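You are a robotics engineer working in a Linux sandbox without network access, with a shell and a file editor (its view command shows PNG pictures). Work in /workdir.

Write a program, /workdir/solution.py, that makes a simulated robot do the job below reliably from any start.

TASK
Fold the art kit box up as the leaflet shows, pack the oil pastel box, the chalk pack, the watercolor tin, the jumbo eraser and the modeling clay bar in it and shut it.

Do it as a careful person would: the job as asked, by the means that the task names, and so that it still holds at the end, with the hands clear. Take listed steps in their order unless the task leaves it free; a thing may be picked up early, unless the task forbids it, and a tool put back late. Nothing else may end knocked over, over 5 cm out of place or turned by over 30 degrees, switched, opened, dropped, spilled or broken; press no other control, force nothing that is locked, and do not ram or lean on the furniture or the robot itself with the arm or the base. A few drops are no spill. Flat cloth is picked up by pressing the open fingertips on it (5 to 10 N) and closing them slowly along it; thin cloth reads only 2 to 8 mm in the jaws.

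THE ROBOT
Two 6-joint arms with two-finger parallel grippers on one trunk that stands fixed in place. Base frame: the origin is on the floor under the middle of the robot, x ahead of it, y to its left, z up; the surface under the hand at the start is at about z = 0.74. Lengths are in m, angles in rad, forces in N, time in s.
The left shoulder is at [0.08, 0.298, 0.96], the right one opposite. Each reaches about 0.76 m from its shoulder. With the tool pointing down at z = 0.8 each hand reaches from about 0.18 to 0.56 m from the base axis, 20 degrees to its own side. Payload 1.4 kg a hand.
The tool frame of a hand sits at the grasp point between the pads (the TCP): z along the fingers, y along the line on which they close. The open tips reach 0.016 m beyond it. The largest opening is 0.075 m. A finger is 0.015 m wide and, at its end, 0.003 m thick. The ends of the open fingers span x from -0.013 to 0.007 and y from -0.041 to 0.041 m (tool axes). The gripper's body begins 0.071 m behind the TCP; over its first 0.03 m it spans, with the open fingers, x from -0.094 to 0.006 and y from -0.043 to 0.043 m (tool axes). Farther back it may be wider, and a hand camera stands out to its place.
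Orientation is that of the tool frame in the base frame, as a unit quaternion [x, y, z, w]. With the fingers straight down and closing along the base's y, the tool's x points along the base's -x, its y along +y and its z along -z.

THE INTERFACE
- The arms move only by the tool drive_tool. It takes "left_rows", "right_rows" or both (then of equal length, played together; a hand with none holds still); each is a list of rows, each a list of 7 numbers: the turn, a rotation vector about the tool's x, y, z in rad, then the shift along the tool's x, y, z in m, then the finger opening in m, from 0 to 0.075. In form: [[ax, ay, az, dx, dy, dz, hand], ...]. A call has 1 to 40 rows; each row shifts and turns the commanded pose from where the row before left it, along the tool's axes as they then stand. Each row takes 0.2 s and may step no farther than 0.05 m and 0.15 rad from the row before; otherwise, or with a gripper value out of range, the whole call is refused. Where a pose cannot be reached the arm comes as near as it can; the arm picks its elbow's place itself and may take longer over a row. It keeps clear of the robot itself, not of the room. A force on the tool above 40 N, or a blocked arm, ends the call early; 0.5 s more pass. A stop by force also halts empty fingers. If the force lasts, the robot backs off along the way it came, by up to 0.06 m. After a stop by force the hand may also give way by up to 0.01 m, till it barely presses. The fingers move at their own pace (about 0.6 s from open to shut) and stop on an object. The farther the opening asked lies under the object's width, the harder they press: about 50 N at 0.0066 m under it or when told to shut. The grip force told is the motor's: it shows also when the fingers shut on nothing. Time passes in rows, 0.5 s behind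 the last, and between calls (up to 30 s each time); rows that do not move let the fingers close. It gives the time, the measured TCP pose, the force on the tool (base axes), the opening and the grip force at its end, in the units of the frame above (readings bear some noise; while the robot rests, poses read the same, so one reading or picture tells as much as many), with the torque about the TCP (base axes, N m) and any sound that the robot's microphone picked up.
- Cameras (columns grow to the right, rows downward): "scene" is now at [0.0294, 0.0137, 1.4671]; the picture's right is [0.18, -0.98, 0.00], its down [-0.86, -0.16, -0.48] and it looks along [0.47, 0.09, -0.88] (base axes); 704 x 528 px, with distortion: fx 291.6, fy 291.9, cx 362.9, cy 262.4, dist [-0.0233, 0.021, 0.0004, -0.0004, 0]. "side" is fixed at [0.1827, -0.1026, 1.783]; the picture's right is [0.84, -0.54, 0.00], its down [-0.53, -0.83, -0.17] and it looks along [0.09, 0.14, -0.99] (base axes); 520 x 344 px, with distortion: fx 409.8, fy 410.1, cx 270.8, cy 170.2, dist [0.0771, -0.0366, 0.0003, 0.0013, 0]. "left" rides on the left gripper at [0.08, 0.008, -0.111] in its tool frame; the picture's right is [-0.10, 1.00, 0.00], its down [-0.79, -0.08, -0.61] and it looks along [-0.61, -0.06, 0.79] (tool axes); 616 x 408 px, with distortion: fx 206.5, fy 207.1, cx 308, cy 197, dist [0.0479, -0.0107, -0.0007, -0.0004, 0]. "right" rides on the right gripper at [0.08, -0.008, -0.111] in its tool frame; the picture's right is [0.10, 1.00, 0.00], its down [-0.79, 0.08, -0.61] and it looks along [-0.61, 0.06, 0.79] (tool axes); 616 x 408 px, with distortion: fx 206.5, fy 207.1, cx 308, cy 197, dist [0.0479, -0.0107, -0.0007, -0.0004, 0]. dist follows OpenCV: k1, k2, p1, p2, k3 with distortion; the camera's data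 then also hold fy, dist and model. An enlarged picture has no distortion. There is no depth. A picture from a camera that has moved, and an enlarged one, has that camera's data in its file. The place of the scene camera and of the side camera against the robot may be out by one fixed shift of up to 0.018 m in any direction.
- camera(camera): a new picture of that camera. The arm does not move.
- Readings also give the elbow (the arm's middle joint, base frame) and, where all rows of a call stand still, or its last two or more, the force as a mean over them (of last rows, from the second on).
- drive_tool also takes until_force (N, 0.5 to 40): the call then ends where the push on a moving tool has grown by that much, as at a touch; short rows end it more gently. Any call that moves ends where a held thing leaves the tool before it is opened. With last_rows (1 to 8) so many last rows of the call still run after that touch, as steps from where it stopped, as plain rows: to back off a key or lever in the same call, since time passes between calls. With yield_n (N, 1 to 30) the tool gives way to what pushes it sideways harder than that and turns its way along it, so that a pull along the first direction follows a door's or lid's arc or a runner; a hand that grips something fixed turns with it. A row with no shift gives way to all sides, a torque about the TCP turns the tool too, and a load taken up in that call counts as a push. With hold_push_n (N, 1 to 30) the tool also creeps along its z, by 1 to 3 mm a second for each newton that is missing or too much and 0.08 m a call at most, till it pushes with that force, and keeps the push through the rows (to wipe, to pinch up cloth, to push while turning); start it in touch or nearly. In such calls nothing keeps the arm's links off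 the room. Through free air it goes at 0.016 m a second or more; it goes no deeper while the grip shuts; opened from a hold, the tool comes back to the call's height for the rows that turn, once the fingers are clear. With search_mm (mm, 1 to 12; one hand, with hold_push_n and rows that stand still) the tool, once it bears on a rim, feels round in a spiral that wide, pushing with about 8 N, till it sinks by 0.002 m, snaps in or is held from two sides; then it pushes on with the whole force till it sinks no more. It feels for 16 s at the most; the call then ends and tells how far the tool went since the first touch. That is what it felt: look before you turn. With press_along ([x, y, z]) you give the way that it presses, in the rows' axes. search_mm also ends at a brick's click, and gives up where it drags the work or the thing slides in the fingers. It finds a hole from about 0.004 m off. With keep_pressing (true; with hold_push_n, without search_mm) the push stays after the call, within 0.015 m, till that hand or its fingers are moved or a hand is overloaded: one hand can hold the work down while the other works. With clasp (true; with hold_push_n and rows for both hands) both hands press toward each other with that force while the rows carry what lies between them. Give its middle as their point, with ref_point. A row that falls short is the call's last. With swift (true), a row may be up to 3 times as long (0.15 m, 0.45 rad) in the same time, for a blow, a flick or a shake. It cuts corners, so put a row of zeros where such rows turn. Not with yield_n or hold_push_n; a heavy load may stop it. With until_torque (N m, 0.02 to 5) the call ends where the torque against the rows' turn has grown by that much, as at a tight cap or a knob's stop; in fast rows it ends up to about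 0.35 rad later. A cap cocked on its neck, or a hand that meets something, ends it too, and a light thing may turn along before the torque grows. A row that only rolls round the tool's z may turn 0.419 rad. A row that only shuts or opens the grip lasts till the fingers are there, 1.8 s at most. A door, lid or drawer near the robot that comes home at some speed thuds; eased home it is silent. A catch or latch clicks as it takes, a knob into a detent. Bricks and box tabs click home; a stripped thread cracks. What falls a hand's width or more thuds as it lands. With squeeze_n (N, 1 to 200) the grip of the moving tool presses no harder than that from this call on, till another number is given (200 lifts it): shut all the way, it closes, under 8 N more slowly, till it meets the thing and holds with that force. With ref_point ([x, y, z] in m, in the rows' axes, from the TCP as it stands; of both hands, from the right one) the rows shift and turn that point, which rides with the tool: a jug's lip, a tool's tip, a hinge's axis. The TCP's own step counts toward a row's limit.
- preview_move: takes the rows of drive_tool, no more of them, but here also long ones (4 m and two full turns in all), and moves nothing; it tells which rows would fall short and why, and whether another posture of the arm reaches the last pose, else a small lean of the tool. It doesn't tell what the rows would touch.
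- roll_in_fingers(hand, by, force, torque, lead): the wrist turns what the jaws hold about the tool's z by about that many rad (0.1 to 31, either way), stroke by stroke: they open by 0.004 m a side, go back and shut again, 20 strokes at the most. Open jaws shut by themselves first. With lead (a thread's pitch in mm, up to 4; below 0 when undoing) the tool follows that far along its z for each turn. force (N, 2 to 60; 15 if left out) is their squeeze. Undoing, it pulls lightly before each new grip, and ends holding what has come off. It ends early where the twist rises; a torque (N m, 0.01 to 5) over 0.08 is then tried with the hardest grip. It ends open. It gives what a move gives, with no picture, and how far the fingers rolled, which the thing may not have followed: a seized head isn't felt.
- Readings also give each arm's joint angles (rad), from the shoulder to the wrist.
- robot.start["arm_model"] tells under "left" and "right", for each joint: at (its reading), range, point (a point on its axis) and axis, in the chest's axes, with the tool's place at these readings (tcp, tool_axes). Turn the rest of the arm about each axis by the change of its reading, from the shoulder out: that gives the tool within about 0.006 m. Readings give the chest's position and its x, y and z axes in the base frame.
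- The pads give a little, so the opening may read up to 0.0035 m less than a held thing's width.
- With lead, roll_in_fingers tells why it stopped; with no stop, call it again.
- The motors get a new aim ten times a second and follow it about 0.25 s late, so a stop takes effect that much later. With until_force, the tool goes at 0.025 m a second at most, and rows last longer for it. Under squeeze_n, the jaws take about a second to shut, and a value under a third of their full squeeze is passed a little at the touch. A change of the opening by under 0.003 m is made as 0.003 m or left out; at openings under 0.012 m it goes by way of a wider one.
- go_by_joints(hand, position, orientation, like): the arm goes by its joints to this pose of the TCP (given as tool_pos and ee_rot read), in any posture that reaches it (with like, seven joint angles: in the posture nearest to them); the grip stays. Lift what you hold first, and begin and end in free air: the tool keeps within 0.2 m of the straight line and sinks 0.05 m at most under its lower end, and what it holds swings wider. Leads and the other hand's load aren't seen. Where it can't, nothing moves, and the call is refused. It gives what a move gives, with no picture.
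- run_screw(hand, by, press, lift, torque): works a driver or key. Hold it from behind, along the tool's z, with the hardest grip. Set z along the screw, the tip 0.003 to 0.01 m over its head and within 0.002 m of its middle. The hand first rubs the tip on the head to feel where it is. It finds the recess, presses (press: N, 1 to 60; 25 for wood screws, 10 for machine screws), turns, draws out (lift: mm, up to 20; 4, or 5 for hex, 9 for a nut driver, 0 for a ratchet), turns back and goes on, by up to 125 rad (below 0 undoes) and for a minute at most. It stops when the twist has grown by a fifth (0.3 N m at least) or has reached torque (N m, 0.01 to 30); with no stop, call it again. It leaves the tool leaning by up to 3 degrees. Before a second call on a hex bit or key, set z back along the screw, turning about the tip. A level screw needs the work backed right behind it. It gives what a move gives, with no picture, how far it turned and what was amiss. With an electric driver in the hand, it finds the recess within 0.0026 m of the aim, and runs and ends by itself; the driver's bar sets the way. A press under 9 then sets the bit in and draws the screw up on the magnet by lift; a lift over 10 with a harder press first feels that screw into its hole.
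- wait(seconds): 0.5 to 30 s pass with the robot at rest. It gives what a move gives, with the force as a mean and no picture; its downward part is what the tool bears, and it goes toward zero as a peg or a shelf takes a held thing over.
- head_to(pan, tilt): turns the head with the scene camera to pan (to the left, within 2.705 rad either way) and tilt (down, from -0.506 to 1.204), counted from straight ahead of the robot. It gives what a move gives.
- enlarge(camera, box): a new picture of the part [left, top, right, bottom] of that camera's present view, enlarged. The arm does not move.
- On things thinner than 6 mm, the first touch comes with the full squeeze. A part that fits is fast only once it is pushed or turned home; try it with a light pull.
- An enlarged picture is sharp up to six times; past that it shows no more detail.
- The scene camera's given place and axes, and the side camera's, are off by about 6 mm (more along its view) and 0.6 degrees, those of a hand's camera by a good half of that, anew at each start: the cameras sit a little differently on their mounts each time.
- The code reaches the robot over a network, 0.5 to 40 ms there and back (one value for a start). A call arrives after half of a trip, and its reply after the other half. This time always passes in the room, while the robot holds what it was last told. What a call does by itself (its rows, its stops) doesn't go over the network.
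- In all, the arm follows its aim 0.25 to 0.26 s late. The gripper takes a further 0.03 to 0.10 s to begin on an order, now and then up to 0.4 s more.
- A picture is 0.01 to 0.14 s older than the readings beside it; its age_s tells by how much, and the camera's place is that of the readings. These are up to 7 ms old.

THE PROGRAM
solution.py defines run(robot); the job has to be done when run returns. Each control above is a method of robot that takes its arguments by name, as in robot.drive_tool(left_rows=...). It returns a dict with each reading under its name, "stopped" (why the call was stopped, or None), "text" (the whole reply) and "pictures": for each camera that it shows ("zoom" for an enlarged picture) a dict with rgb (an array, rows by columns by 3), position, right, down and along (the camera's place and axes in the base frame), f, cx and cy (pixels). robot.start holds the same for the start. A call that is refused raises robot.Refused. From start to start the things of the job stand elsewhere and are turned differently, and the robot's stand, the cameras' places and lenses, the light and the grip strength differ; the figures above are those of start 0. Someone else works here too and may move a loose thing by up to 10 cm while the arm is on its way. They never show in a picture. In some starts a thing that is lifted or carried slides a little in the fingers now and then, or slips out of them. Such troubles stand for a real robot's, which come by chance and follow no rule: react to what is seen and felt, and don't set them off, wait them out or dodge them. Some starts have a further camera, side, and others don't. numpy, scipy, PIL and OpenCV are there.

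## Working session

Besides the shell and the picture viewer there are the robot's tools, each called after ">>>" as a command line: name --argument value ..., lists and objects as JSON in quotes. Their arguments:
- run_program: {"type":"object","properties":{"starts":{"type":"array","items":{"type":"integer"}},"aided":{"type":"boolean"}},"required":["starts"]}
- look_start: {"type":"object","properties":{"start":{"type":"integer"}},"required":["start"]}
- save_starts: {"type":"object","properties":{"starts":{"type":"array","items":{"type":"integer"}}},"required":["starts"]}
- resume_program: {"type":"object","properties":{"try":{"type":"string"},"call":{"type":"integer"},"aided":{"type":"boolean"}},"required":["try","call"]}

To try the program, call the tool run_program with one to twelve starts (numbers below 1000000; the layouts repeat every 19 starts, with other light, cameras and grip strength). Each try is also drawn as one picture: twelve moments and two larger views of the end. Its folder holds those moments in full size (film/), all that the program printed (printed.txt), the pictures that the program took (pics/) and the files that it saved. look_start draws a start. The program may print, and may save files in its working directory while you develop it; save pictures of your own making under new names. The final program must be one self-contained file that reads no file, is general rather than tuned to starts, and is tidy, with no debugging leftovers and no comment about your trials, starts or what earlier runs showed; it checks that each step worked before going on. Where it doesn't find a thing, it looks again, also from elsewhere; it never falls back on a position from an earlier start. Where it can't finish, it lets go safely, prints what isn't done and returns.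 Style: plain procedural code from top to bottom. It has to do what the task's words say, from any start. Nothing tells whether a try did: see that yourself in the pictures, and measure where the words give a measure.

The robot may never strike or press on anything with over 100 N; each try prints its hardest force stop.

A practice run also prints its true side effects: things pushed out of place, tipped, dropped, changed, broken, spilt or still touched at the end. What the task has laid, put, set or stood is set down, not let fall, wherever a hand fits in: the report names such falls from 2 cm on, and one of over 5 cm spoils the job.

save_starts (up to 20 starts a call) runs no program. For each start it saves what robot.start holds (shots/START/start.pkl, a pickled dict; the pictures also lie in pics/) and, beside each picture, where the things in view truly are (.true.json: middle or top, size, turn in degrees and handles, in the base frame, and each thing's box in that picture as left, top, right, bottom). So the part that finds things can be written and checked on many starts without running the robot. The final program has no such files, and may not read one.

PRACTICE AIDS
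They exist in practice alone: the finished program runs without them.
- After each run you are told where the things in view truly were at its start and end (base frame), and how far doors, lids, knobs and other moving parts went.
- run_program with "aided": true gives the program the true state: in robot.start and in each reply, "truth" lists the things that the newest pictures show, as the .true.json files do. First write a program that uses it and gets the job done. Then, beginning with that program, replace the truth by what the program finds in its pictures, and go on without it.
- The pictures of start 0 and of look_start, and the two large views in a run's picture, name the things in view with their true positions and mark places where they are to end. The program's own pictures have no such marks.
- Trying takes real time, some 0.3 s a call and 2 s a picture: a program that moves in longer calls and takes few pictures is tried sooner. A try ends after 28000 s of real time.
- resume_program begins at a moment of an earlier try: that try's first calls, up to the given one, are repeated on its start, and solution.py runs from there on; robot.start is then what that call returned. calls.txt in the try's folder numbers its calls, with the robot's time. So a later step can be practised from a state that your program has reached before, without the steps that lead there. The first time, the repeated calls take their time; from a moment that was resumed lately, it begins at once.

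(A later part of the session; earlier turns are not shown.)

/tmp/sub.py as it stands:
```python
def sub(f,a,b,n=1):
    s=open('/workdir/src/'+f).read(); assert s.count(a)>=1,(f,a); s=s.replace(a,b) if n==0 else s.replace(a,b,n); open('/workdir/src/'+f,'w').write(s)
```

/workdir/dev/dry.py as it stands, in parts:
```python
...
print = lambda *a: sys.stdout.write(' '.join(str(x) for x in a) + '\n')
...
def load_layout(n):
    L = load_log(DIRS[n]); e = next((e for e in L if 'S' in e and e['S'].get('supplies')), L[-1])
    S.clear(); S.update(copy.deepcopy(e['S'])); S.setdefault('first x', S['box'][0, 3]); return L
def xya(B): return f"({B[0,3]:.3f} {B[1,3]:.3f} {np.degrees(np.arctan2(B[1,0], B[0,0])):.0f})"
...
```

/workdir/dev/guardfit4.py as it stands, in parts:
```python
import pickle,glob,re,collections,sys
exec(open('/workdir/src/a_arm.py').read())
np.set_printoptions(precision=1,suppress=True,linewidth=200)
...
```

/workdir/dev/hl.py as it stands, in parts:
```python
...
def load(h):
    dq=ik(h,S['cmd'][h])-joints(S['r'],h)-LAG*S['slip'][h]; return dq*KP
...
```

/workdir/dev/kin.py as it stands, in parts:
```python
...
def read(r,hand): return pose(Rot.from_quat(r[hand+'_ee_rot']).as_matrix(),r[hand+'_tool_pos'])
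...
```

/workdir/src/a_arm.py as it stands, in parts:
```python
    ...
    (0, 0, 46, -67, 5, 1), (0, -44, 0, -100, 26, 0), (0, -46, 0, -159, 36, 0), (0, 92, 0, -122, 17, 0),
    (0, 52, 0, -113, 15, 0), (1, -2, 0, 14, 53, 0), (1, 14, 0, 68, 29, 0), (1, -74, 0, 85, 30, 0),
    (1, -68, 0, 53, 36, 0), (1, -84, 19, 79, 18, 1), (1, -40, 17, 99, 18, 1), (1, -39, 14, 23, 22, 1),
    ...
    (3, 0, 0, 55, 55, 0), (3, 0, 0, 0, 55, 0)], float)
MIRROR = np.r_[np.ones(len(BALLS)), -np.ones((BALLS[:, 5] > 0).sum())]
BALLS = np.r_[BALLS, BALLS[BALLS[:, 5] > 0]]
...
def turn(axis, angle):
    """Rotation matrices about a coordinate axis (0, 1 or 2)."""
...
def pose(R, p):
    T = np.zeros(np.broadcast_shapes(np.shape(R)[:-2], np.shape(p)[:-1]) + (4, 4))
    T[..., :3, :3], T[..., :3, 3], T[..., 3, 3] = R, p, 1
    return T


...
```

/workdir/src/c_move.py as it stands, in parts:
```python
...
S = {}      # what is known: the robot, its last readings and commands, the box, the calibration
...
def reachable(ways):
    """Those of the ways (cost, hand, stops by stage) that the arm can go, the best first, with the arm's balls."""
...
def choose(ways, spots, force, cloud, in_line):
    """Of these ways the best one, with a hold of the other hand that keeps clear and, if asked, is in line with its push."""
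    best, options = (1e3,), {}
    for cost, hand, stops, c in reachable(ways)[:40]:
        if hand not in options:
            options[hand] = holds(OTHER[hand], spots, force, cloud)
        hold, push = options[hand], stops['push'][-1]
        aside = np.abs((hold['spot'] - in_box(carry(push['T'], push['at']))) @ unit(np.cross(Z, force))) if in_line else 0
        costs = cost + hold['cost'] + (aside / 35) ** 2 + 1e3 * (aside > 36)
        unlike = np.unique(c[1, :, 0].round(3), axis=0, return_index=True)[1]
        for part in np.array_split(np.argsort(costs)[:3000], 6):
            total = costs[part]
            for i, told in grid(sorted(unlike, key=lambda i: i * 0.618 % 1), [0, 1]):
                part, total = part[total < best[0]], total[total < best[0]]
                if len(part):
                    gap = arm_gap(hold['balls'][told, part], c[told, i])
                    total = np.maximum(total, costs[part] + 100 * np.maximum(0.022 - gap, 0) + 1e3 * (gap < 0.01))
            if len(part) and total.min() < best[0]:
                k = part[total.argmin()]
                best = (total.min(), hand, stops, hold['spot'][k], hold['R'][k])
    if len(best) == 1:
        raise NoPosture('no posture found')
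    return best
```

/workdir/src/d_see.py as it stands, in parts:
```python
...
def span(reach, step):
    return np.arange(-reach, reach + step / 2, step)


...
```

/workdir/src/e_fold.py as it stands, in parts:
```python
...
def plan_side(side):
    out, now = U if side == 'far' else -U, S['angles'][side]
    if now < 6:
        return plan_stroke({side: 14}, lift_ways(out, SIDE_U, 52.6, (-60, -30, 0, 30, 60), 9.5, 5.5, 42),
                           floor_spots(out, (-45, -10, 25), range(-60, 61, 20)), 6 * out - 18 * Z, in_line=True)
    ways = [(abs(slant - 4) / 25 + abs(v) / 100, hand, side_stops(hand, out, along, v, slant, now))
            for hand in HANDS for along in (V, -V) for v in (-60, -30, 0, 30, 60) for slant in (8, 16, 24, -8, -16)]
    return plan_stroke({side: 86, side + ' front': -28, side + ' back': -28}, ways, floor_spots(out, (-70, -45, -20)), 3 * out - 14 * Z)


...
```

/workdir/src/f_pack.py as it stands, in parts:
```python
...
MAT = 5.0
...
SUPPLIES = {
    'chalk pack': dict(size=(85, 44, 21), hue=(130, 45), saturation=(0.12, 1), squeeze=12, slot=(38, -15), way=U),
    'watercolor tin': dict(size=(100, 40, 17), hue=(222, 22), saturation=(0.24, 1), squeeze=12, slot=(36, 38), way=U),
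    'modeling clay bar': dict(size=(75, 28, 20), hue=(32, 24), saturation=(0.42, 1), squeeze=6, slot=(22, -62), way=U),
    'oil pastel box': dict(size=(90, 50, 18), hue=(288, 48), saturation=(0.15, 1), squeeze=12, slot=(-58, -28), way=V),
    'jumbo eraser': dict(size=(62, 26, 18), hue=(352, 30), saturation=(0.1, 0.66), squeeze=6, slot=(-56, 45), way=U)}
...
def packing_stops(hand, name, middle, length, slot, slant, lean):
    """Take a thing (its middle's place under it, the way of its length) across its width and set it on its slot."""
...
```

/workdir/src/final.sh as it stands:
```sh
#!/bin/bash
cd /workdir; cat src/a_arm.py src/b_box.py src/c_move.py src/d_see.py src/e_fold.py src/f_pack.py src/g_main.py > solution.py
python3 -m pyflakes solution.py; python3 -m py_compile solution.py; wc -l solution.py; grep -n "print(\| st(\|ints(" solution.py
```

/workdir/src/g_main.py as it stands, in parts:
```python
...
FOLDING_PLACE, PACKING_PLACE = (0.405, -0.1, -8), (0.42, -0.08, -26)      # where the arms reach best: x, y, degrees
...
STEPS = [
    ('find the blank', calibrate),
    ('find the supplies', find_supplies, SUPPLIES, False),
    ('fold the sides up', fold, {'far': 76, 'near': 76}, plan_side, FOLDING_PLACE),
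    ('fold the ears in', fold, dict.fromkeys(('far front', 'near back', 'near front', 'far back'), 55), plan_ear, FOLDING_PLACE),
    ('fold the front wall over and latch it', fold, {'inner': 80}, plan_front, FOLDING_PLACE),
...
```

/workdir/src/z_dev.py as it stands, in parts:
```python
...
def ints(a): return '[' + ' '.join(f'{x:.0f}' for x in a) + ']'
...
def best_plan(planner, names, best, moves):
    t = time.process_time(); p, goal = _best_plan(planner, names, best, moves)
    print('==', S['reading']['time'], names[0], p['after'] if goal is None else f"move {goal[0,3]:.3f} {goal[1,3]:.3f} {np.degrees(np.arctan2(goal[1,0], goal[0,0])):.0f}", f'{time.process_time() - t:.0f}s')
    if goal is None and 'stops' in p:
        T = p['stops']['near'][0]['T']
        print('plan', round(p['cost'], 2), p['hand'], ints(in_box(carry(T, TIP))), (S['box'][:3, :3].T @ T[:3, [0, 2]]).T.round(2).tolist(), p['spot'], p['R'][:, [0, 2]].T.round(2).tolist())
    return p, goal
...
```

```bash
cd /workdir; cat src/d_see.py; cat dev/dry.py dev/t_items.py
```

```text
# ---------------------------------------------------------------- seeing
# A view is an enlarged picture with the true pose of its camera ('eye'). The box is found in views by
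# laying its edges over them. What is fitted is a row of numbers; several rows are tried at once.

CREASES = list(PANELS)[1:]
LATCHED = dict.fromkeys(('far', 'near', 'far front', 'near front', 'front'), 90) | dict(top=82, inner=97)


def nudge(x):
    """Poses for rows of six numbers: a turn in degrees and a shift in mm."""
    R = Rotation.from_rotvec(np.radians(x[..., :3]).reshape(-1, 3)).as_matrix()
    return pose(R.reshape(x.shape[:-1] + (3, 3)), x[..., 3:] / 1000)


def slid(T, x):
    """The pose T, slid over the table by rows of three numbers: u and v in mm and a turn in degrees."""
    return T @ pose(turn(2, np.radians(x[..., 2])), x[..., :3] * [0.001, 0.001, 0])


def grid(*ranges):
    return np.stack(np.meshgrid(*ranges, indexing='ij'), -1).reshape(-1, len(ranges))


def span(reach, step):
    return np.arange(-reach, reach + step / 2, step)


def camera_pose(picture):
    R = Rotation.from_matrix(np.column_stack([picture[k] for k in ('right', 'down', 'along')]))
    return pose(R.as_matrix(), picture['position'])


def pixels(view, points, eye):
    """Where points of the room lie in a view, as column and row."""
    rays = carry(np.linalg.inv(eye), points)
    return rays[..., :2] / np.maximum(rays[..., 2:], 0.01) * view['f'] + [view['cx'], view['cy']]


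def take_view(camera, points):
    """A picture of the part of a camera's field that holds these points of the room."""
    whole = S['lens'][camera]
    eye = true_pose(camera) @ S['mount'][camera] if camera in HANDS else S['mount'][camera]
    size, spots = whole['size'], pixels(whole, points, eye)
    low = np.clip(spots.min(0) - 8, 0, size * 0.8)
    high = np.clip(spots.max(0) + 8, low + size * 0.2, size)
    view = dict(call('enlarge', camera=camera, box=[int(n) for n in (*low, *high)])['pictures']['zoom'], camera=camera, eye=eye)
    view['light'] = np.log(view['rgb'].mean(2, dtype=np.float32) + 20)
    view['scale'] = view['f'] / np.linalg.norm(np.mean(points, 0) - eye[:3, 3]) / 1000      # pixels for a mm
    if camera in HANDS:
        view['joints'] = joints_under_load(camera)
    return view


def in_picture(view, spots):
    """Which of these pixels are in the view and not hidden by the camera's own gripper."""
    x, y = np.moveaxis((spots - [view['cx'], view['cy']]) / view['f'], -1, 0)
    free = (np.abs(x) > np.minimum(0.2 + y, 0.65)) | (view['camera'] not in HANDS)
    return free & ((spots > 3) & (spots < np.array(view['light'].shape[::-1]) - 3)).all(-1)


def sample(image, spots):
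    x, y = np.moveaxis(np.clip(spots - 0.5, 0, np.array(image.shape[::-1]) - 1), -1, 0)
    return map_coordinates(image, [y, x], order=1)


def frames_for(angles):
    """The panels' frames, stacked, for rows of crease angles."""
    frames = panel_frames(dict(zip(CREASES, np.moveaxis(angles, -1, 0))))
    return np.stack(np.broadcast_arrays(*frames.values()), -3)


def eye_over_panels(box, frames, eye):
    """The camera's place against each panel, as if that lay flat in the blank."""
    return carry(np.linalg.inv(frames), 1000 * carry(np.linalg.inv(box), eye[..., :3, 3])[..., None, :])


def rim_in_sight(box, frames, eye, chosen):
    """Which of the chosen rim points are seen on the box's outline, and which on a cut edge before another panel."""
    eyes = eye_over_panels(box, frames, eye) - CARD / 2 * Z
    inner = eyes[..., 2] > 0
    own, beyond = RIM_PANEL[chosen], RIM_BEYOND[chosen]
    seen, backed = (beyond < 0) | (inner[..., own] != inner[..., beyond]), False
    points = carry(frames[..., own, :, :], RIM[chosen])
    for k in range(len(PANELS)):
        flat = (points - frames[..., k, None, :3, 3]) @ frames[..., k, :3, :3] - CARD / 2 * Z
        e = eyes[..., k, None, :]
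        share = flat[..., 2] / (flat[..., 2] - e[..., 2] + 1e-9)
        in_line = (own != k) & (beyond != k) & (share < 1) & (panel_at(flat + share[..., None] * (e - flat)) == k)
        seen, backed = seen & ~(in_line & (share > 0.003)), backed | in_line & (share < -0.003)
    return seen & ~backed, seen & backed & (beyond < 0)


def rim_pixels(view, box, frames, eye, chosen):
    """Where the chosen rim points lie in a view, on the faces toward the camera, and the way out across the edge."""
    own = RIM_PANEL[chosen]
    inner = eye_over_panels(box, frames, eye)[..., own, 2:] > CARD / 2
    face = RIM[chosen] + np.where(inner, 0.5, -0.5) * CARD * Z
    eye = (np.linalg.inv(box) @ eye)[..., None, :, :]
    spots, ahead = (pixels(view, carry(frames[..., own, :, :], p) / 1000, eye)
                    for p in (face, face + np.cross(Z, RIM_OUT[chosen])))
    return spots, unit((ahead - spots)[..., ::-1] * [-1, 1] + 1e-9) * np.where(inner, 1, -1)


def contrast(view, spots, ways, blur):
    """How well (1 at most) the picture gets darker across these edge points, within about `blur` mm."""
    sigma = max(blur * view['scale'], 0.8)
    if blur not in view:
        view[blur] = cv2.GaussianBlur(view['light'], (0, 0), sigma * 0.7)
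    step = sample(view[blur], spots - sigma * ways) - sample(view[blur], spots + sigma * ways)
    return np.clip(step / 0.25, -0.4, 1)


def streak(view, spots, ways, blur):
    """How well (1 at most) a line of any shade runs through these points, within about `blur` mm."""
    shades = [sample(view['light'], spots + k * max(blur, 3) * view['scale'] * ways) for k in np.linspace(-1, 1, 7)]
    return np.minimum(np.abs(np.diff(shades, axis=0)).sum(0) / 0.6, 1)


def support(view, box, angles, eye, blur, chosen):
    """How well a view bears out each of these boxes, sets of angles or camera poses."""
    frames = frames_for(angles)
    outer, inner = rim_in_sight(box.reshape(-1, 4, 4).mean(0), frames, eye.reshape(-1, 4, 4).mean(0), chosen)
    ever = (outer | inner).reshape(-1, len(chosen)).any(0)
    spots, ways = rim_pixels(view, box, frames, eye, chosen[ever])
    marks = (contrast(view, spots, ways, blur) - 0.3) * outer[..., ever]
    if inner.any():
        marks += (streak(view, spots, ways, blur) - 0.4) * inner[..., ever]
    return (marks * in_picture(view, spots)).sum(-1)


def best_of(rows, score):
    return rows[np.concatenate([score(part) for part in np.array_split(rows, len(rows) // 1000 + 1)]).argmax()]


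def edge_misses(view, spots, ways, reach):
    """How far (pixels) beyond these points the picture's edge lies, and whether there is one within `reach` mm."""
    reach = max(reach * view['scale'], 2)
    steps = np.linspace(-reach, reach, 33)
    drop = sum(side * sample(view['light'], spots[:, None] + (steps[:, None] - side * 0.8) * ways[:, None]
                             + aside * ways[:, None, ::-1] * [1, -1]) for side in (1, -1) for aside in (-1.5, 0, 1.5)) / 3
    best = (np.minimum(drop, 0.3 + drop / 3) * np.exp(-(steps / reach) ** 2)).argmax(1)
    weight = np.maximum(drop, 0) ** 2 * (np.abs(steps - steps[best, None]) < 1.2)
    return weight @ steps / (weight.sum(1) + 1e-9), drop[np.arange(len(best)), best] > 0.05


def settle(views, model, x, mean, spread, reaches):
    """Change x till the edges of model(x) = (box, angles, eyes) lie on those in the views."""
    for reach in reaches:
        box, angles, eyes = model(x + np.r_[[0 * x], np.diag(spread) / 100])
        frames, slopes, misses = frames_for(angles), [], []
        for view, eye in zip(views, eyes):
            seen = np.flatnonzero(rim_in_sight(box[0], frames.reshape(-1, len(PANELS), 4, 4)[0], eye[0], np.arange(len(RIM)))[0])
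            spots, ways = rim_pixels(view, box, frames, eye, seen)
            miss, found = edge_misses(view, spots[0], ways[0], reach)
            found &= in_picture(view, spots[0])
            slopes.append(100 * ((spots[1:] - spots[0]) * ways[0]).sum(-1).T[found] / view['scale'])
            misses.append(miss[found] / view['scale'])
        slopes, misses, change = np.concatenate(slopes), np.concatenate(misses), 0 * x
        for tolerance in np.array([1, 0.5, 0.25, 0.2]) * reach:
            weighted = slopes.T / (1 + ((misses - slopes @ change) / tolerance) ** 2) / 4
            change = np.linalg.solve(weighted @ slopes + np.eye(len(x)), weighted @ misses + (mean - x) / spread)
        x = x + change * spread
    return x


def box_points(*states):
    """Points of the room that the box spans, as it stands and with these other angles."""
    return in_room(np.concatenate([carry(frames_for(angle_row(**state))[RIM_PANEL], RIM) for state in ({}, *states)]))


def angle_row(**other):
    return np.array([(S['angles'] | other)[name] for name in CREASES], float)


def table_view():
    return take_view('scene', grid([0.17, 0.75], [-0.62, 0.42], [S['box'][2, 3]]))


def search_box(views, reach, degrees, names=()):
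    """Look for the box within so many mm and degrees of where it was; what hangs on these creases counts less."""
    shaken = frames_for(angle_row() + 10 * np.isin(CREASES, names)) - frames_for(angle_row())
    unsure = np.abs(shaken).max((1, 2))[RIM_PANEL] > 0
    for blur, every, rows in ((9, 4, grid(span(reach, 12), span(reach, 12), span(degrees, 4))),
                              (3, 2, grid(span(12, 3), span(12, 3), span(4, 1)))):
        chosen = np.flatnonzero(np.arange(len(RIM)) % (every * (1 + 3 * unsure)) == 0)
        S['box'] = slid(S['box'], best_of(rows, lambda x: sum(
            support(v, slid(S['box'], x), angle_row(), v['eye'], blur, chosen) for v in views)))


def search_angles(views, names):
    """Try these creases through their ranges, a few at a time, with a liking for the angles that are expected."""
    lid = grid(np.arange(0, 100, 6.), np.arange(0, 196, 3.))
    groups = {('front', 'top', 'inner'): np.r_[grid(np.arange(0, 71, 5.), np.arange(0, 91, 10.), [2]), [[90, 82, 97]]],
              ('back', 'lid'): (lid @ [[1, -1], [0, 1]])[np.abs(lid[:, 1] - lid[:, 0] - 47) < 54]}
    groups |= {(name,): grid(np.arange(-44, 112, 4.)) for name in CREASES if not any(name in group for group in groups)}
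    for group in [group for group in groups if set(group) & set(names)]:
        now = angle_row()
        rows = np.tile(now, (len(groups[group]) + 1, 1))
        rows[1:, [CREASES.index(name) for name in group]] = groups[group]
        every = 1 + int(np.log10(len(rows)) - 1)
        best = best_of(rows, lambda rows: -np.abs(rows - now).sum(1) / 10 + every * sum(
            support(v, S['box'], rows, v['eye'], 1 + 1.5 * every, np.arange(0, len(RIM), every)) for v in views))
        S['angles'] = S['angles'] | dict(zip(CREASES, best))


def refine_box(views, names):
    """Fit the box's place and angles closely, and the hand cameras' poses with them, which are returned."""
    def model(x):
        return slid(S['box'], x), x[:, 3:17], [view['eye'] @ nudge(x[:, 17 + 6 * k:23 + 6 * k]) for k, view in enumerate(views)]

    mean = np.r_[0, 0, 0, angle_row(), np.zeros(6 * len(views))]
    creases = np.where(np.isin(CREASES, names), 4, np.where(np.abs(angle_row()) < 0.5, 0.05, 1))
    spread = np.r_[10, 10, 3, creases, [0.05] * 3, [0.3] * 3, ([0.2] * 3 + [1.2] * 3) * len(HANDS)]
    box, angles, eyes = model(settle(views, model, mean, mean, spread, (7, 5, 3.5, 2.5))[None])
    S['box'], S['angles'] = box[0], S['angles'] | dict(zip(CREASES, angles[0]))
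    return [eye[0] for eye in eyes]


def match(views, eyes):
    """The share of the box's outline along which the views show a change of colour."""
    frames, found = frames_for(angle_row()), []
    for view, eye in zip(views, eyes):
        outline = np.flatnonzero(rim_in_sight(S['box'], frames, eye, np.arange(len(RIM)))[0])
        spots, ways = rim_pixels(view, S['box'], frames, eye, outline)
        sigma = max(2 * view['scale'], 0.8)
        colours = cv2.split(cv2.GaussianBlur(np.log(view['rgb'].astype(np.float32) + 20), (0, 0), 0.7 * sigma))
        steps = [sample(colour, spots - sigma * ways) - sample(colour, spots + sigma * ways) for colour in colours]
        found += list(np.abs(steps).max(0)[in_picture(view, spots)] > 0.09)
    return sum(found) / max(len(found), 250)


def locate(views, names, shifted):
    """Find the box in the views of the head and of the parked hands."""
    if shifted:
        search_box(views, 24, 8, names)
    search_angles(views, names)
    eyes = refine_box(views, names)
    skew = {view['camera']: S['skew'][view['camera']] @ np.linalg.inv(view['eye']) @ eye for view, eye in zip(views[1:], eyes[1:])}
    return dict(match=match(views, eyes), box=S['box'], angles=S['angles'], skew=skew)


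def box_views(points):
    views = [take_view(camera, np.r_[points - 0.02, points + 0.02]) for camera in ('scene', *HANDS)]
    return views[:1] + [dict(view, eye=view['eye'] @ S['skew'][view['camera']]) for view in views[1:]]


def find_box(names, expected):
    """Seek the box where and as it should be, then all over the table."""
    fixed = LATCHED if S['angles']['inner'] > 80 else {}
    box, old, views = S['box'], S['angles'] | fixed, box_views(box_points(expected))
    fits = []
    for angles, reach in [(old | expected, 24), (old | expected, 0), (old | expected, 144)] + [(old, 144)] * bool(expected):
        S.update(box=box, angles=angles)
        if reach > 100:
            search_box([table_view(), *views[1:]], reach, 44, names)
            moved = distance(S['box'], box)[0] > 0.02
            fit = locate(box_views(box_points(old, expected)) if moved else views, [name for name in CREASES if name not in fixed], True)
        else:
            fit = locate(views, names, reach > 0)
        fits.append((fit['match'] - 0.04 * (reach > 100), fit))
        if fits[-1][0] > 0.86:
            break
    rating, fit = max(fits, key=lambda fit: fit[0])
    S.update(fit if rating > 0.7 else dict(box=box, angles=old))
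    return rating > 0.7


def look(names=(), expected={}):
    """From the parked hands and the head, see where the box is and how far these creases are folded.
    If it is not found, the hands look again from higher up."""
    park()
    for height in (0.35, 0.42, 0):
        if find_box(names, expected):
            return
        with suppress(Trouble):
            travel({h: aloft(h, parked(h), TABLE + height) for h in HANDS})
    raise Trouble('the box is not to be seen')


def find_leaflet(view):
    """The leaflet's foot is the straight line beyond the blank that is bright behind and dark in front."""
    def steps(rows, ys):
        foot = carry(slid(S['box'], rows)[:, None], grid([0], ys, [0.005]))
        spots = pixels(view, foot, view['eye'])
        return contrast(view, spots, np.array([0, 1]), 6) * in_picture(view, spots) * (panel_at(in_box(foot + 0.008 * U)) < 0)

    turned = np.degrees(np.arctan2(S['box'][1, 0], S['box'][0, 0]))
    rows = grid(np.arange(130, 400, 3.), [0], span(40, 2))
    rows = np.c_[heading(rows[:, 2:] - turned)[:, :2] * rows[:, :1], rows[:, 2] - turned]
    row = best_of(rows, lambda rows: steps(rows, span(0.25, 0.01)).sum(1))
    ys = span(0.5, 0.01)
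    middle = ys[np.convolve(steps(row[None], ys)[0], np.ones(int(100 * LEAFLET_WIDTH)), 'same').argmax()]
    S['leaflet'] = slid(S['box'], row) @ pose(np.eye(3), middle * V)


# ---------------------------------------------------------------- calibrating

def view_stops(hand, tips, points, count):
    """Unlike postures, with the fingertips at one of these places, from which a hand's camera sees the points."""
    tilts = [-Z] + [swing(t, -Z, heading(a)) for t in (18, 36) for a in range(0, 360, 45)]
    R = np.array([axes(z, heading(a)) for z in tilts for a in range(0, 360, 30)])
    T = pose(R, tips[:, None] - R @ TIP).reshape(-1, 4, 4)
    q = joints_for(hand, T)
    c = balls(hand, q, 0)
    rays = carry(np.linalg.inv(T @ S['mount'][hand])[:, None], points)
    x, y = np.moveaxis(rays[..., :2] / np.maximum(rays[..., 2:], 0.01), -1, 0)
    sight = ((np.abs(x) < 1.4) & (y > -0.9) & (np.abs(x) > 0.2 + y) & (y < 0.4)).mean(1)
    sight *= (margin(q) > 0.12) & (room_around(c) > 0.045) & (c[..., 2] - RADII > TABLE + 0.07).all(1)
    good = sight >= min(0.45, sight.max())
    T, q = T[good], q[good] * [3, 3, 2, 2, 2, 1]
    apart, chosen = cdist(q, q), [sight[good].argmax()]
    while len(chosen) < count:
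        chosen.append(apart[chosen].min(0).argmax())
    return [dict(parked(hand), T=T[k]) for k in sorted(chosen, key=lambda k: q[k, 5])]


def fit_calibration(views):
    """Find the joints' errors, the cameras' mounts and the blank's place from these views of the flat blank."""
    def model(x):
        arms = dict(zip(HANDS, np.moveaxis(x[:, 9:45].reshape(-1, 2, 3, 6), 0, 2)))
        mounts = {h: S['mount'][h] @ nudge(arms[h][2]) for h in HANDS} | {'scene': S['mount']['scene'] @ nudge(x[:, 3:9])}
        eyes = []
        for k, view in enumerate(views):
            eye, h = mounts[view['camera']], view['camera']
            if h in HANDS:
                q = view['joints']
                eye = tool_at(h, q + np.radians(arms[h][0] + arms[h][1] * weight_torques(h, q))) @ eye
            eyes.append(eye @ nudge(x[:, 45 + 6 * k:51 + 6 * k]))
        return slid(S['box'], x), angle_row(), eyes

    mean = np.r_[np.zeros(9), np.tile(np.r_[np.zeros(6), np.degrees(SAG), np.zeros(6)], 2), np.zeros(6 * len(views))]
    arm = [2] * 6 + [0.01, 0.05, 0.05, 0.15, 0.15, 0.1] + [0.35] * 3 + [3] * 3
    spread = np.r_[30, 30, 3, [0.6] * 3, [12] * 3, arm, arm, ([0.06] * 3 + [0.3] * 3) * len(views)]
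    x, tries = mean.copy(), grid(span(10, 1.25), span(10, 1.25), span(5, 2.5), [0], [0], span(20, 20))
    for k, eye in enumerate(model(mean[None])[2]):
        if views[k]['camera'] in HANDS:
            x[45 + 6 * k:51 + 6 * k] = best_of(tries, lambda rows: support(
                views[k], S['box'], angle_row(), eye @ nudge(rows), 5, np.arange(0, len(RIM), 3)))
    x = settle(views, model, x, mean, spread, (12, 12, 8, 6, 4, 3, 2.5, 2.5))
    S['box'], S['mount']['scene'] = slid(S['box'], x), S['mount']['scene'] @ nudge(x[3:9])
    for h, (offset, sag, mount) in zip(HANDS, x[9:45].reshape(2, 3, 6)):
        S['offset'][h], S['sag'][h], S['mount'][h] = np.radians(offset), np.radians(sag), S['mount'][h] @ nudge(mount)


def calibrate():
    """Find the flat blank and the leaflet, and learn from the blank how the arms and cameras truly stand."""
    park()
    call('head_to', pan=-0.15, tilt=1.12)
    S['mount']['scene'] = camera_pose(call('camera', camera='scene')['pictures']['scene'])
    for _ in range(3):
        table = table_view()
        search_box([table], 240, 60)
        find_leaflet(table)
        views = [take_view(camera, box_points()) for camera in ('scene', *HANDS)]
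        for hand in HANDS:
            for p in view_stops(hand, in_room(grid([-100, 0, 90], [-220, -110, 0, 110], [90, 150])), box_points()[RIM_BEYOND < 0][::8], 9):
                with suppress(Trouble):
                    travel({hand: p})
                    views.append(take_view(hand, box_points()))
            park()
        before, table = S['box'], table_view()
        search_box([table], 144, 44)
        if np.all(np.array(distance(before, S['box'])) < [0.007, 0.04]):
            break
    fit_calibration(views)
    find_leaflet(dict(table, eye=S['mount']['scene']))
    for h in HANDS:
        S['aim'][h]['T'] = true_pose(h)
    S['first x'] = S['box'][0, 3]


def begin(robot):
    S.update(robot=robot, reading=robot.start, told={}, aim={}, slip={}, box=pose(np.eye(3), [0.42, -0.12, TABLE]),
             angles=dict.fromkeys(PANELS, 0), offset=dict.fromkeys(HANDS, np.zeros(6)), sag=dict.fromkeys(HANDS, SAG),
             floor=dict.fromkeys(HANDS, 0), skew=dict.fromkeys(HANDS, np.eye(4)), supplies={}, packed=set(), missed=set(), failures=0, adrift=True, dice=np.random.default_rng(0))
    S['lens'] = {camera: dict(f=p['f'], cx=p['cx'], cy=p['cy'], size=np.array(p['rgb'].shape[1::-1]))
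                 for camera, p in robot.start['pictures'].items()}
    S['mount'] = {h: np.linalg.inv(read_pose(h)) @ camera_pose(robot.start['pictures'][h]) for h in HANDS}
    for h in HANDS:
        start_from_reading(h)
# dry run of the planning from the calibrated state of each layout
exec(open('/workdir/dev/ld.py').read())
print = lambda *a: sys.stdout.write(' '.join(str(x) for x in a) + '\n')
DIRS = {}
for d in sorted(glob.glob('/workdir/runs/10[34]_*')):
    if not d.endswith('start20'): DIRS[int(d.split('start')[1]) % 19] = d
def load_layout(n):
    L = load_log(DIRS[n]); e = next((e for e in L if 'S' in e and e['S'].get('supplies')), L[-1])
    S.clear(); S.update(copy.deepcopy(e['S'])); S.setdefault('first x', S['box'][0, 3]); return L
def xya(B): return f"({B[0,3]:.3f} {B[1,3]:.3f} {np.degrees(np.arctan2(B[1,0], B[0,0])):.0f})"
def dry(least, planner, where):
    moves = 0; s = ''
    for _ in range(12):
        names = [n for n in least if S['angles'][n] < least[n]]
        if not names: break
        t = time.time()
        try: plan, goal = best_plan(planner, names, where, moves)
        except Trouble: return s + ' FAIL'
        t = time.time() - t
        if goal is None: S['angles'] = S['angles'] | plan['after']; moves = 0; s += f" {list(plan['after'].items())[0]} {plan.get('hand', ' ')[0]}{plan["cost"]:.1f} {ints(in_box(carry(plan["stops"]["push"][-1]["T"], plan["stops"]["push"][-1]["at"]))[:2]) if "stops" in plan else ""}{ints(plan["spot"][:2]) if "spot" in plan else ""} {t:.0f}s;"
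        else: S['box'] = goal; moves += 1; s += f" ->{xya(goal)} {t:.0f}s;"
    return s
if __name__ == '__main__' and len(sys.argv) > 1:
    for n in map(int, sys.argv[1:]):
        load_layout(n); print(n, xya(S['box']), len(S['supplies']), dry({'far': 76, 'near': 76}, plan_side, FOLDING_PLACE).replace("'", ''))
import sys, json; args=sys.argv[1:]; sys.argv=sys.argv[:1]
exec(open('/workdir/dev/dry.py').read())
_p=print
def items(n):
    out={}
    for f in glob.glob(f'/workdir/shots/{n}/pics/*.true.json'):
        d=json.load(open(f))
        for t in (d if isinstance(d,list) else d.get('things',d)):
            if t['name'] in SUPPLIES: out[t['name']]=pose(turn(2,np.radians(t['yaw'])),t['centre'])
    return out
class Got(Exception): pass
def travel(goals):
    h=[h for h in goals if goals[h]['T'][2,3]<0.9][0]; raise Got(f"{h[0]} z{goals[h]['T'][:3,2].round(1)}")
for n in map(int,args):
    load_layout(n); place(0.411,-0.08,-25); S['angles']|=DONE|{'back':7,'lid':16,'flap':57,'far wing':98,'near wing':98}
    S['supplies']=items(n); s=f'{n}:'
    for name,T in sorted(S['supplies'].items(), key=lambda i:i[1][0,3]):
        log=[]; print=lambda *a: log.append(a)
        s+=f" | {name.split()[-2][:3]} {ints(1000*T[:2,3])}"
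        try: packing_way(name); s+=f' {log[0][2][0]}{log[0][3]}'
        except NoPosture:
            s+=f" {log[0][3] if log else 'x'} DRAG"
            try: draw_in(name)
            except Got as g: s+=f' {g}'
            except NoPosture: s+=' FAIL'
    _p(s)
```

```bash
cd /workdir; cp -r src bak/src_1125; python3 - <<'E'
exec(open('/tmp/sub.py').read())
s=open('/workdir/src/a_arm.py').read()
i=s.index("    (0, 52, 0, -113, 15, 0), (1, -2"); j=s.index("MIRROR =")
s=s[:i]+'''    (0, 52, 0, -113, 15, 0), (1, 15, 0, 8, 59, 0), (1, 15, 0, 80, 38, 0), (1, -72, 0, 88, 28, 0),
    (1, -62, 0, 51, 33, 0), (1, -82, 24, 77, 16, 1), (1, -36, 17, 90, 20, 1), (1, -39, 14, 29, 24, 1),
    (1, -77, 18, 50, 19, 1), (2, -59, 10, 243, 46, 1), (2, -55, 0, 181, 41, 0), (2, -58, 0, 111, 41, 0),
    (2, -74, 0, 65, 54, 0), (2, -20, 0, 4, 65, 0), (2, -43, 40, 29, 50, 1), (2, 13, 24, -10, 44, 1),
    (3, -3, 0, 182, 65, 0), (3, 0, 0, 110, 58, 0), (3, 0, 0, 55, 55, 0), (3, 0, 0, 0, 55, 0)], float)
'''+s[j:]
open('/workdir/src/a_arm.py','w').write(s)
sub('c_move.py',"100 * np.maximum(0.022 - gap, 0)","100 * np.maximum(0.022 + 0.005 * S['failures'] - gap, 0)")
sub('e_fold.py',"9.5, 5.5, 42)","9.5, 5.5, 48)")
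E
cat dev/ld.py; sed -n 1,60p dev/mock2.py; ls runs | tail -40; ls shots
```

```text
# load the src files with a start-9 calibration, for offline planning
import sys, numpy as np
exec(''.join(open(f'/workdir/src/{n}.py').read() for n in ('a_arm', 'b_box', 'c_move', 'd_see', 'e_fold', 'f_pack', 'g_main')))
np.set_printoptions(precision=2, suppress=True, linewidth=200)
def ints(a): return '[' + ' '.join(f'{x:.0f}' for x in a) + ']'
S['offset'] = {h: np.zeros(6) for h in HANDS}
S['sag'] = {h: np.radians([0, 0.1, 0.1, 0.5, 0, 0]) for h in HANDS}
S['packed'] = set(); S['supplies'] = {}; S['leaflet'] = pose(np.eye(3), [0.9, 0, 0.74]); S['leaflet width'] = 0.4
S['failures'] = 0; S['dice'] = np.random.default_rng(0)
S['floor'] = {'left': 0, 'right': 0}
def place(x, y, a): S['box'] = pose(turn(2, np.radians(a)), [x, y, 0.74])
DONE = {'far': 90, 'near': 90, 'far front': 90, 'near front': 90, 'far back': 83, 'near back': 83, 'front': 90, 'top': 82, 'inner': 98}
S['angles'] = {n: 0 for n in PANELS} | DONE
import pickle, time, copy, glob
def load_views(d):
    V = pickle.load(open(d + '/views.pkl', 'rb'))
    for v in V:
        v['rgb'] = cv2.imdecode(v['png'], 1); v['light'] = np.log(v['rgb'].mean(2, dtype=np.float32) + 20)
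    return V
def load_log(d): return pickle.load(open(d + '/log.pkl', 'rb'))
def drawn(v, box, row, eye, w=None):
    fr = frames_for(row); seen = np.flatnonzero(np.any(rim_in_sight(box, fr, eye, np.arange(len(RIM))), 0)); sp, ways = rim_pixels(v, box, fr, eye, seen)
    c = contrast(v, sp, ways, 2); ok = in_picture(v, sp); im = cv2.resize(v['rgb'], None, fx=2, fy=2, interpolation=cv2.INTER_CUBIC)
    for p, k in zip(sp[ok], c[ok]): cv2.circle(im, (int(p[0] * 2), int(p[1] * 2)), 2, (0, 255, 0) if k > 0.3 else (255, 0, 0), -1)
    return im
sys.path.insert(0, '/workdir/dev'); from viz import montage
# perfect-tracking dry run of solution.py (dev build) from a calibrated state; looks are stubbed
import sys, os, pickle, copy, glob, time
os.makedirs('/tmp/mock', exist_ok=True); os.chdir('/tmp/mock')
exec(open('/workdir/solution.py').read())
L = pickle.load(open(sys.argv[1] + '/log.pkl', 'rb')); e = next(e for e in L if 'S' in e and e['S'].get('supplies'))
S.update(copy.deepcopy(e['S'])); S.update(adrift=True, stage=0); S['first x'] = S['box'][0, 3]
class Mock:
    class Refused(Exception): pass
    T = dict(S['told']); w = dict(left=0, right=0); t = 0
    def reply(s):
        r = dict(time=round(s.t, 1), text='', stopped=None)
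        for h in HANDS: r |= {h + '_tool_pos': s.T[h][:3, 3], h + '_ee_rot': Rotation.from_matrix(s.T[h][:3, :3]).as_quat(), h + '_gripper_width': max(s.w[h], S.get('held', 0))}
        return r
    def drive_tool(s, **k):
        for h in HANDS:
            for a in k.get(h + '_rows', []):
                assert np.linalg.norm(a[:3]) <= 0.15 and np.linalg.norm(a[3:6]) <= 0.05
                s.T[h] = s.T[h] @ pose(Rotation.from_rotvec(a[:3]).as_matrix(), a[3:6]); s.w[h] = a[6]
        s.t += 0.2 * len(k.get('left_rows') or k['right_rows']) + 0.5; return s.reply()
    def preview_move(s, **k):
        a = np.array(list(k.values())); n = a.shape[1]; m = np.linalg.norm(a[..., 3:6], axis=-1).sum(1).max(); r = np.linalg.norm(a[..., :3], axis=-1).sum(1).max()
        s.big = np.maximum(getattr(s, 'big', 0), [n, m, r]); return dict(text='')
    def go_by_joints(s, hand, position, orientation, like): s.T[hand] = pose(Rotation.from_quat(orientation).as_matrix(), position); return s.reply()
    def wait(s, seconds): return s.reply()
S['robot'] = Mock(); S['reading'] = S['robot'].reply(); note('start', S['reading'], {})
def look(names=(), expected={}): park(); S['angles'] = S['angles'] | expected
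def find_supplies(names, elsewhere): return {n: S['supplies'][n] for n in names}
def take_view(*a): return None
def spot_supply(view, name, *a): S['held'] = SUPPLIES[name]['size'][1] / 1000; return S['supplies'][name]
def draw_in(name): _draw_in(name); S['supplies'][name] = S['supplies'][name].copy(); S['supplies'][name][0, 3] = 0.4
t = time.time()
try: job(range(2, 11))
finally: sys.stdout.write(f"mock t={S['reading']['time']} cpu={time.time() - t:.0f} preview max {S['robot'].big}\n")
102_start9
103_start0
103_start1
103_start11
103_start13
103_start14
103_start16
103_start17
103_start2
103_start3
103_start5
103_start7
103_start8
104_start19
104_start20
104_start22
104_start25
104_start28
104_start29
104_start31
104_start33
104_start34
104_start35
104_start37
104_start42
105_start0
105_start10
105_start13
105_start14
105_start15
105_start16
105_start18
105_start3
105_start4
105_start6
105_start7
105_start9
106_start5
106_start8
106_start9
0
1
10
11
12
13
14
15
16
17
18
2
3
4
5
6
7
8
9
```

```bash
cd /workdir; cat > dev/dry2.py <<'E'
# dry run of the planning through all steps, with the true places of the supplies
import sys, json; args=sys.argv[1:]; sys.argv=sys.argv[:1]
exec(open('/workdir/dev/dry.py').read())
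def items(n):
    out={}
    for f in glob.glob(f'/workdir/shots/{n}/pics/*.true.json'):
        d=json.load(open(f))
        for t in (d if isinstance(d,list) else d.get('things',d)):
            if t['name'] in SUPPLIES: out[t['name']]=pose(turn(2,np.radians(t['yaw'])),t['centre'])
    return out
def dry(least, planner, where):
    moves = 0; s = ''
    for _ in range(14):
        names = [n for n in least if S['angles'][n] < least[n]]
        if not names: break
        try: plan, goal = best_plan(planner, names, where, moves)
        except Trouble: S['angles'] = S['angles'] | {n: least[n] + 5 for n in names}; return s + ' FAIL'
        if goal is None: S['angles'] = S['angles'] | plan['after']; moves = 0; s += f" {plan.get('hand', ' ')[0]}{plan['cost']:.1f}"
        else: S['box'] = goal; moves += 1; s += f" ->{xya(goal)}"
    return s
def costs(name):
    T = np.linalg.inv(S['box']) @ S['supplies'][name]
    middle = T[:3, 3] * [1000, 1000, 0] + MAT * Z
    leans = np.degrees(np.arcsin(span(10, 5) / SUPPLIES[name]['size'][1]))
    ways = [(slant / 30 + abs(lean) / 5 + (hand == 'right'), hand, packing_stops(hand, name, middle, a * T[:3, 0], b * SUPPLIES[name]['way'], slant, lean))
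                                    for hand in HANDS for a in (1, -1) for b in (1, -1) for slant in (0, 10, 20, 28) for lean in leans]
    out = ''
    for keys in (('near', 'down', 'grip', 'lift'), ('lower', 'land', 'leave'), None):
        try: c, h, *_ = reachable([(c, h, {k: w[k] for k in keys or w}) for c, h, w in ways])[0]; out += f' {h[0]}{c:.1f}'
        except Trouble: out += ' x'
    return out
if __name__ == '__main__':
  for n in map(int,args):
    t=time.time(); load_layout(n); S['supplies']=items(n); s=f'{n} {xya(S["box"])}:'
    for _, action, *a in STEPS[2:9]: s += ' |' + dry(*a)
    pickle.dump({k: v for k, v in S.items()}, open(f'/tmp/dry_{n}.pkl', 'wb'))
    s += '\n    '
    for name,T in sorted(S['supplies'].items(), key=lambda i:i[1][0,3]): s+=f" | {name.split()[-2][:3]} {ints(1000*T[:2,3])}{costs(name)}"
    S['packed'] = set(SUPPLIES)
    s += ' || shut' + dry({'lid': 74}, plan_shut, PACKING_PLACE)
    print(s, f'{time.time()-t:.0f}s'); sys.stdout.flush()
E
export OMP_NUM_THREADS=1 OPENBLAS_NUM_THREADS=1; (timeout 560 python3 dev/dry2.py 10 15 1 11 17 12 4 6 0 > /tmp/d1.txt 2>&1 &) ; timeout 560 python3 dev/dry2.py 2 3 5 7 8 9 13 14 16 18 > /tmp/d2.txt 2>&1; cat /tmp/d1.txt /tmp/d2.txt
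```

```text
10 (0.346 -0.220 -24): | r2.1 r1.1 ->(0.405 -0.260 -8) l4.1 ->(0.405 -0.240 8) l2.3 | r1.4 l1.1 r1.8 l2.7 | l1.4 ->(0.330 -0.200 -36) l1.6 ->(0.405 -0.160 -4) l1.3 ->(0.380 -0.140 -4) l2.0 | r1.0 ->(0.405 -0.100 -4) r2.2 | r2.5 | r2.0 ->(0.393 -0.140 -32) r1.4 r1.8 ->(0.418 -0.100 8) r2.2 | ->(0.393 -0.120 -16) r1.3
     | pas [243 96] l0.6 l0.3 l1.1 | cha [321 84] l0.0 l0.9 l1.0 | wat [394 97] l0.0 l0.7 l0.7 | jum [458 86] l0.0 l0.0 l0.0 | cla [516 98] l2.5 r1.0 x || shut  0.7 88s
15 (0.491 -0.238 -13): | ->(0.414 -0.200 -13) l2.8 l1.3 r5.6 r1.7 | r2.1 l0.7 r1.4 ->(0.401 -0.200 4) l1.9 | l0.8 ->(0.401 -0.100 -8) l1.1 ->(0.401 -0.120 0) l0.8 l2.1 | r1.1 ->(0.401 -0.100 -8) r2.0 | ->(0.426 -0.100 -24) r1.4 | r1.7 r2.3 r1.8 r3.0 | r1.0
     | cla [344 115] l0.0 r1.0 r1.3 | jum [402 128] l0.0 l0.3 l0.3 | wat [466 117] l0.0 l0.9 l0.9 | cha [539 129] l0.0 l0.9 l0.9 | pas [617 118] x l0.3 x || shut  2.2 70s
1 (0.348 -0.219 17): | r4.7 r1.7 ->(0.405 -0.200 -8) l3.4 l1.5 | r1.4 l0.7 r1.4 l2.9 | l0.9 ->(0.380 -0.180 -12) l1.7 ->(0.405 -0.120 -8) l1.1 l2.1 | r1.1 r2.6 | ->(0.418 -0.080 -24) r1.1 | r1.1 r1.5 r1.2 r2.5 | r0.6
     | cla [246 157] l0.6 l0.9 l1.1 | jum [305 157] l0.0 l0.0 l0.0 | wat [365 133] l0.0 l0.7 l0.7 | cha [439 131] l0.0 l0.9 l0.9 | pas [513 103] l0.0 l0.0 l0.0 || shut  1.3 42s
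11 (0.384 -0.215 -11): | r3.4 r1.3 ->(0.405 -0.180 0) l2.9 l1.4 | l1.9 r1.3 l0.7 r1.7 | l0.7 l1.9 ->(0.405 -0.120 -8) l1.0 l2.0 | r1.1 r2.6 | ->(0.418 -0.080 -28) r1.1 | r1.1 r1.5 r1.1 r1.8 | r0.6
     | pas [242 159] l0.8 l0.0 l0.8 | cha [319 141] l0.0 l0.9 l0.9 | wat [392 148] l0.0 l0.7 l0.7 | jum [455 131] l0.0 l0.0 l0.0 | cla [514 139] l0.0 l0.9 l0.9 || shut  1.3 41s
17 (0.384 -0.220 -5): | r5.5 r1.6 ->(0.405 -0.180 -12) l2.4 l1.4 | r1.8 l0.7 r1.4 l2.8 | l0.7 l1.7 l1.5 ->(0.405 -0.100 -4) l1.6 | r1.1 r2.6 | ->(0.418 -0.080 -28) r1.2 | r1.3 r1.7 r1.3 r2.0 | r0.7
     | cla [286 123] l0.0 l0.9 l0.9 | jum [342 142] l0.0 l0.0 l0.0 | wat [407 137] l0.0 l0.7 l0.7 | cha [478 158] l0.0 l0.9 l0.9 | pas [557 155] l0.6 l0.0 l0.6 || shut  1.3 40s
12 (0.455 -0.238 1): | ->(0.403 -0.160 1) r2.1 r1.4 l3.0 l1.4 | l1.8 r1.1 l0.7 r1.3 | l0.8 l1.4 l1.5 ->(0.403 -0.100 -8) l1.7 | r0.9 r1.7 | ->(0.415 -0.080 -24) r1.0 | r1.0 r1.4 r1.1 r2.4 | r0.5
     | cla [307 146] l0.0 l0.9 l0.9 | jum [364 159] l0.0 l0.0 l0.0 | wat [429 147] l0.0 l0.7 l0.7 | cha [501 160] l0.0 l0.9 l0.9 | pas [580 148] x l0.0 x || shut  1.3 28s
4 (0.313 -0.240 4): | ->(0.393 -0.160 4) r2.3 r1.4 l3.7 l1.4 | l1.1 r1.1 l0.9 r1.5 | l0.7 l1.3 ->(0.405 -0.100 -8) l0.7 l1.6 | r1.0 r1.8 | ->(0.418 -0.080 -24) r1.1 | r1.1 r1.5 r1.2 r2.5 | r0.5
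     | pas [188 151] x l0.0 x | cha [267 148] l0.0 l0.9 l0.9 | wat [338 168] l0.0 l0.7 l0.7 | jum [403 164] l0.0 l0.0 l0.0 | cla [459 183] l0.0 l0.9 l0.9 || shut  1.3 42s
2 (0.443 -0.143 -28): | r2.0 r1.4 ->(0.403 -0.160 0) l2.7 l1.3 | l1.7 r1.2 l0.7 r1.2 | l0.7 l1.3 ->(0.403 -0.100 -8) l0.7 l1.6 | r1.0 r1.8 | ->(0.415 -0.080 -24) r1.1 | r1.1 r1.5 r1.2 r2.5 | r0.5
     | cla [270 154] l0.0 l0.9 l0.9 | jum [328 167] l0.0 l0.0 l0.0 | wat [392 156] l0.0 l0.7 l0.7 | cha [465 170] l0.0 l0.9 l0.9 | pas [543 159] l0.0 l0.0 l0.0 || shut  1.3 41s
3 (0.457 -0.101 -13): | ->(0.405 -0.100 -13) r1.6 r1.2 l4.9 l1.8 | l2.3 r1.5 l0.7 r0.9 | l0.9 l1.0 l1.2 l1.6 | r0.9 r1.7 | r1.7 | ->(0.417 -0.080 -28) r0.9 r1.3 r0.9 r1.5 | r0.4
     | pas [364 246] l0.0 l0.0 l0.0 | cha [435 279] l0.0 l0.9 l0.9 | wat [489 330] l0.0 l0.7 l0.7 | jum [549 356] l0.3 l0.0 l0.3 | cla [590 398] l0.9 l0.9 l0.9 || shut  1.3 46s
5 (0.381 -0.119 14): | ->(0.405 -0.140 14) l2.8 l1.4 ->(0.380 -0.160 -16) r1.8 r1.1 | l0.7 r1.2 ->(0.418 -0.140 4) l1.1 r1.2 | l0.8 l1.4 ->(0.405 -0.100 -8) l0.7 l1.6 | r1.0 r1.8 | ->(0.418 -0.080 -24) r1.2 | r1.2 r1.6 r1.2 r2.6 | r0.6
     | cla [273 150] l0.0 l0.9 l0.9 | jum [328 172] l0.0 l0.0 l0.0 | wat [393 171] l0.0 l0.7 l0.7 | cha [463 196] l0.0 l0.9 l0.9 | pas [542 198] l0.2 l0.0 l0.2 || shut  1.3 48s
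7 (0.370 -0.046 2): | r2.1 r1.3 ->(0.405 -0.100 -8) l2.7 l1.5 | r1.0 l0.7 r1.0 l2.6 | l0.8 l1.0 l0.7 l1.7 | r1.0 r1.8 | ->(0.418 -0.080 -28) r1.1 | r1.1 r1.5 r1.1 r1.8 | r0.6
     | cla [239 251] l2.1 l0.9 r2.8 | jum [297 263] l0.0 l0.0 l0.0 | wat [361 250] l0.0 l0.7 l0.7 | cha [434 262] l0.0 l0.9 l0.9 | pas [512 250] l0.0 l0.0 l0.0 || shut  1.3 36s
8 (0.414 -0.117 -10): | l2.5 l1.3 ->(0.393 -0.100 -16) r1.9 r1.1 | l2.4 l0.8 r1.0 ->(0.405 -0.100 -8) r1.4 | l0.8 l1.0 l0.8 l1.7 | r1.1 r2.0 | ->(0.418 -0.080 -24) r1.2 | r1.2 r1.6 r1.2 r2.6 | r0.6
     | cla [299 215] l0.0 l0.9 l0.9 | jum [354 237] l0.0 l0.0 l0.0 | wat [419 236] l0.0 l0.7 l0.7 | cha [489 260] l0.0 l0.9 l0.9 | pas [568 261] l0.0 l0.0 l0.0 || shut  1.3 36s
9 (0.395 -0.119 -7): | r1.9 r1.3 r4.1 l2.0 | l1.8 r1.5 l0.7 r1.1 | l0.8 l1.0 l0.8 l1.7 | r1.1 r2.5 | ->(0.418 -0.080 -24) r1.1 | r1.1 r1.5 r1.2 r2.6 | r0.6
     | cla [227 188] l2.6 l0.9 r4.3 | jum [281 212] l0.0 l0.0 l0.0 | wat [347 213] l0.0 l0.7 l0.7 | cha [416 239] l0.0 l0.9 l0.9 | pas [494 243] l0.0 l0.0 l0.0 || shut  1.3 37s
13 (0.461 -0.142 -21): | l3.5 l1.4 ->(0.396 -0.120 -16) r1.5 r1.0 | l0.7 r1.0 l2.8 ->(0.409 -0.120 -8) r1.0 | l0.8 l1.1 l1.1 l2.0 | r1.1 r2.5 | ->(0.421 -0.080 -28) r1.1 | r1.1 r1.5 r1.1 r1.8 | r0.5
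     | cla [327 203] l0.0 l0.9 l0.9 | jum [386 207] l0.0 l0.0 l0.0 | wat [447 186] l0.0 l0.7 l0.7 | cha [521 188] l0.0 l0.9 l0.9 | pas [597 165] x l0.0 x || shut  1.3 33s
14 (0.412 -0.055 -9): | ->(0.405 -0.100 -9) r2.3 r1.4 l3.7 l1.6 | l2.0 r1.4 l0.7 r1.2 | l0.8 l1.0 l0.7 l1.5 | r1.1 r2.1 | ->(0.418 -0.080 -24) r1.3 | r1.3 r1.7 r1.3 r2.6 | r0.7
     | cla [352 233] l0.0 l0.9 l0.9 | jum [409 250] l0.0 l0.0 l0.0 | wat [474 242] l0.0 l0.7 l0.7 | cha [546 260] l0.0 l0.9 l0.9 | pas [624 254] x l0.0 x || shut  1.3 26s
16 (0.355 -0.016 -31): | r1.2 r1.0 ->(0.405 -0.100 -8) l2.9 l1.6 | l2.1 r1.4 l0.8 r1.2 | l0.8 l1.0 l0.8 l1.7 | r1.1 r2.4 | ->(0.418 -0.080 -24) r1.3 | r1.4 r1.8 r1.5 r2.6 | r0.9
     | cla [242 318] l2.4 l0.9 l3.8 | jum [301 318] l0.0 l0.0 l0.0 | wat [361 294] l0.0 l0.7 l0.7 | cha [435 292] l0.0 l0.9 l0.9 | pas [509 265] l0.0 l0.0 l0.1 || shut  1.3 39s
18 (0.478 -0.096 -27): | l3.2 l1.0 ->(0.401 -0.100 -8) r2.6 r1.6 | l1.8 r1.4 l0.7 r1.1 | l0.8 l1.0 l0.7 l1.5 | r1.0 r1.8 | ->(0.426 -0.080 -24) r1.2 | r1.3 r1.7 r1.3 r3.2 | r0.6
     | cla [396 216] l0.0 l0.9 l0.9 | jum [452 236] l0.0 l0.0 l0.0 | wat [517 233] l0.0 l0.7 l0.7 | cha [588 254] x l0.9 x | pas [667 253] x l0.0 x || shut  1.6 30s
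```

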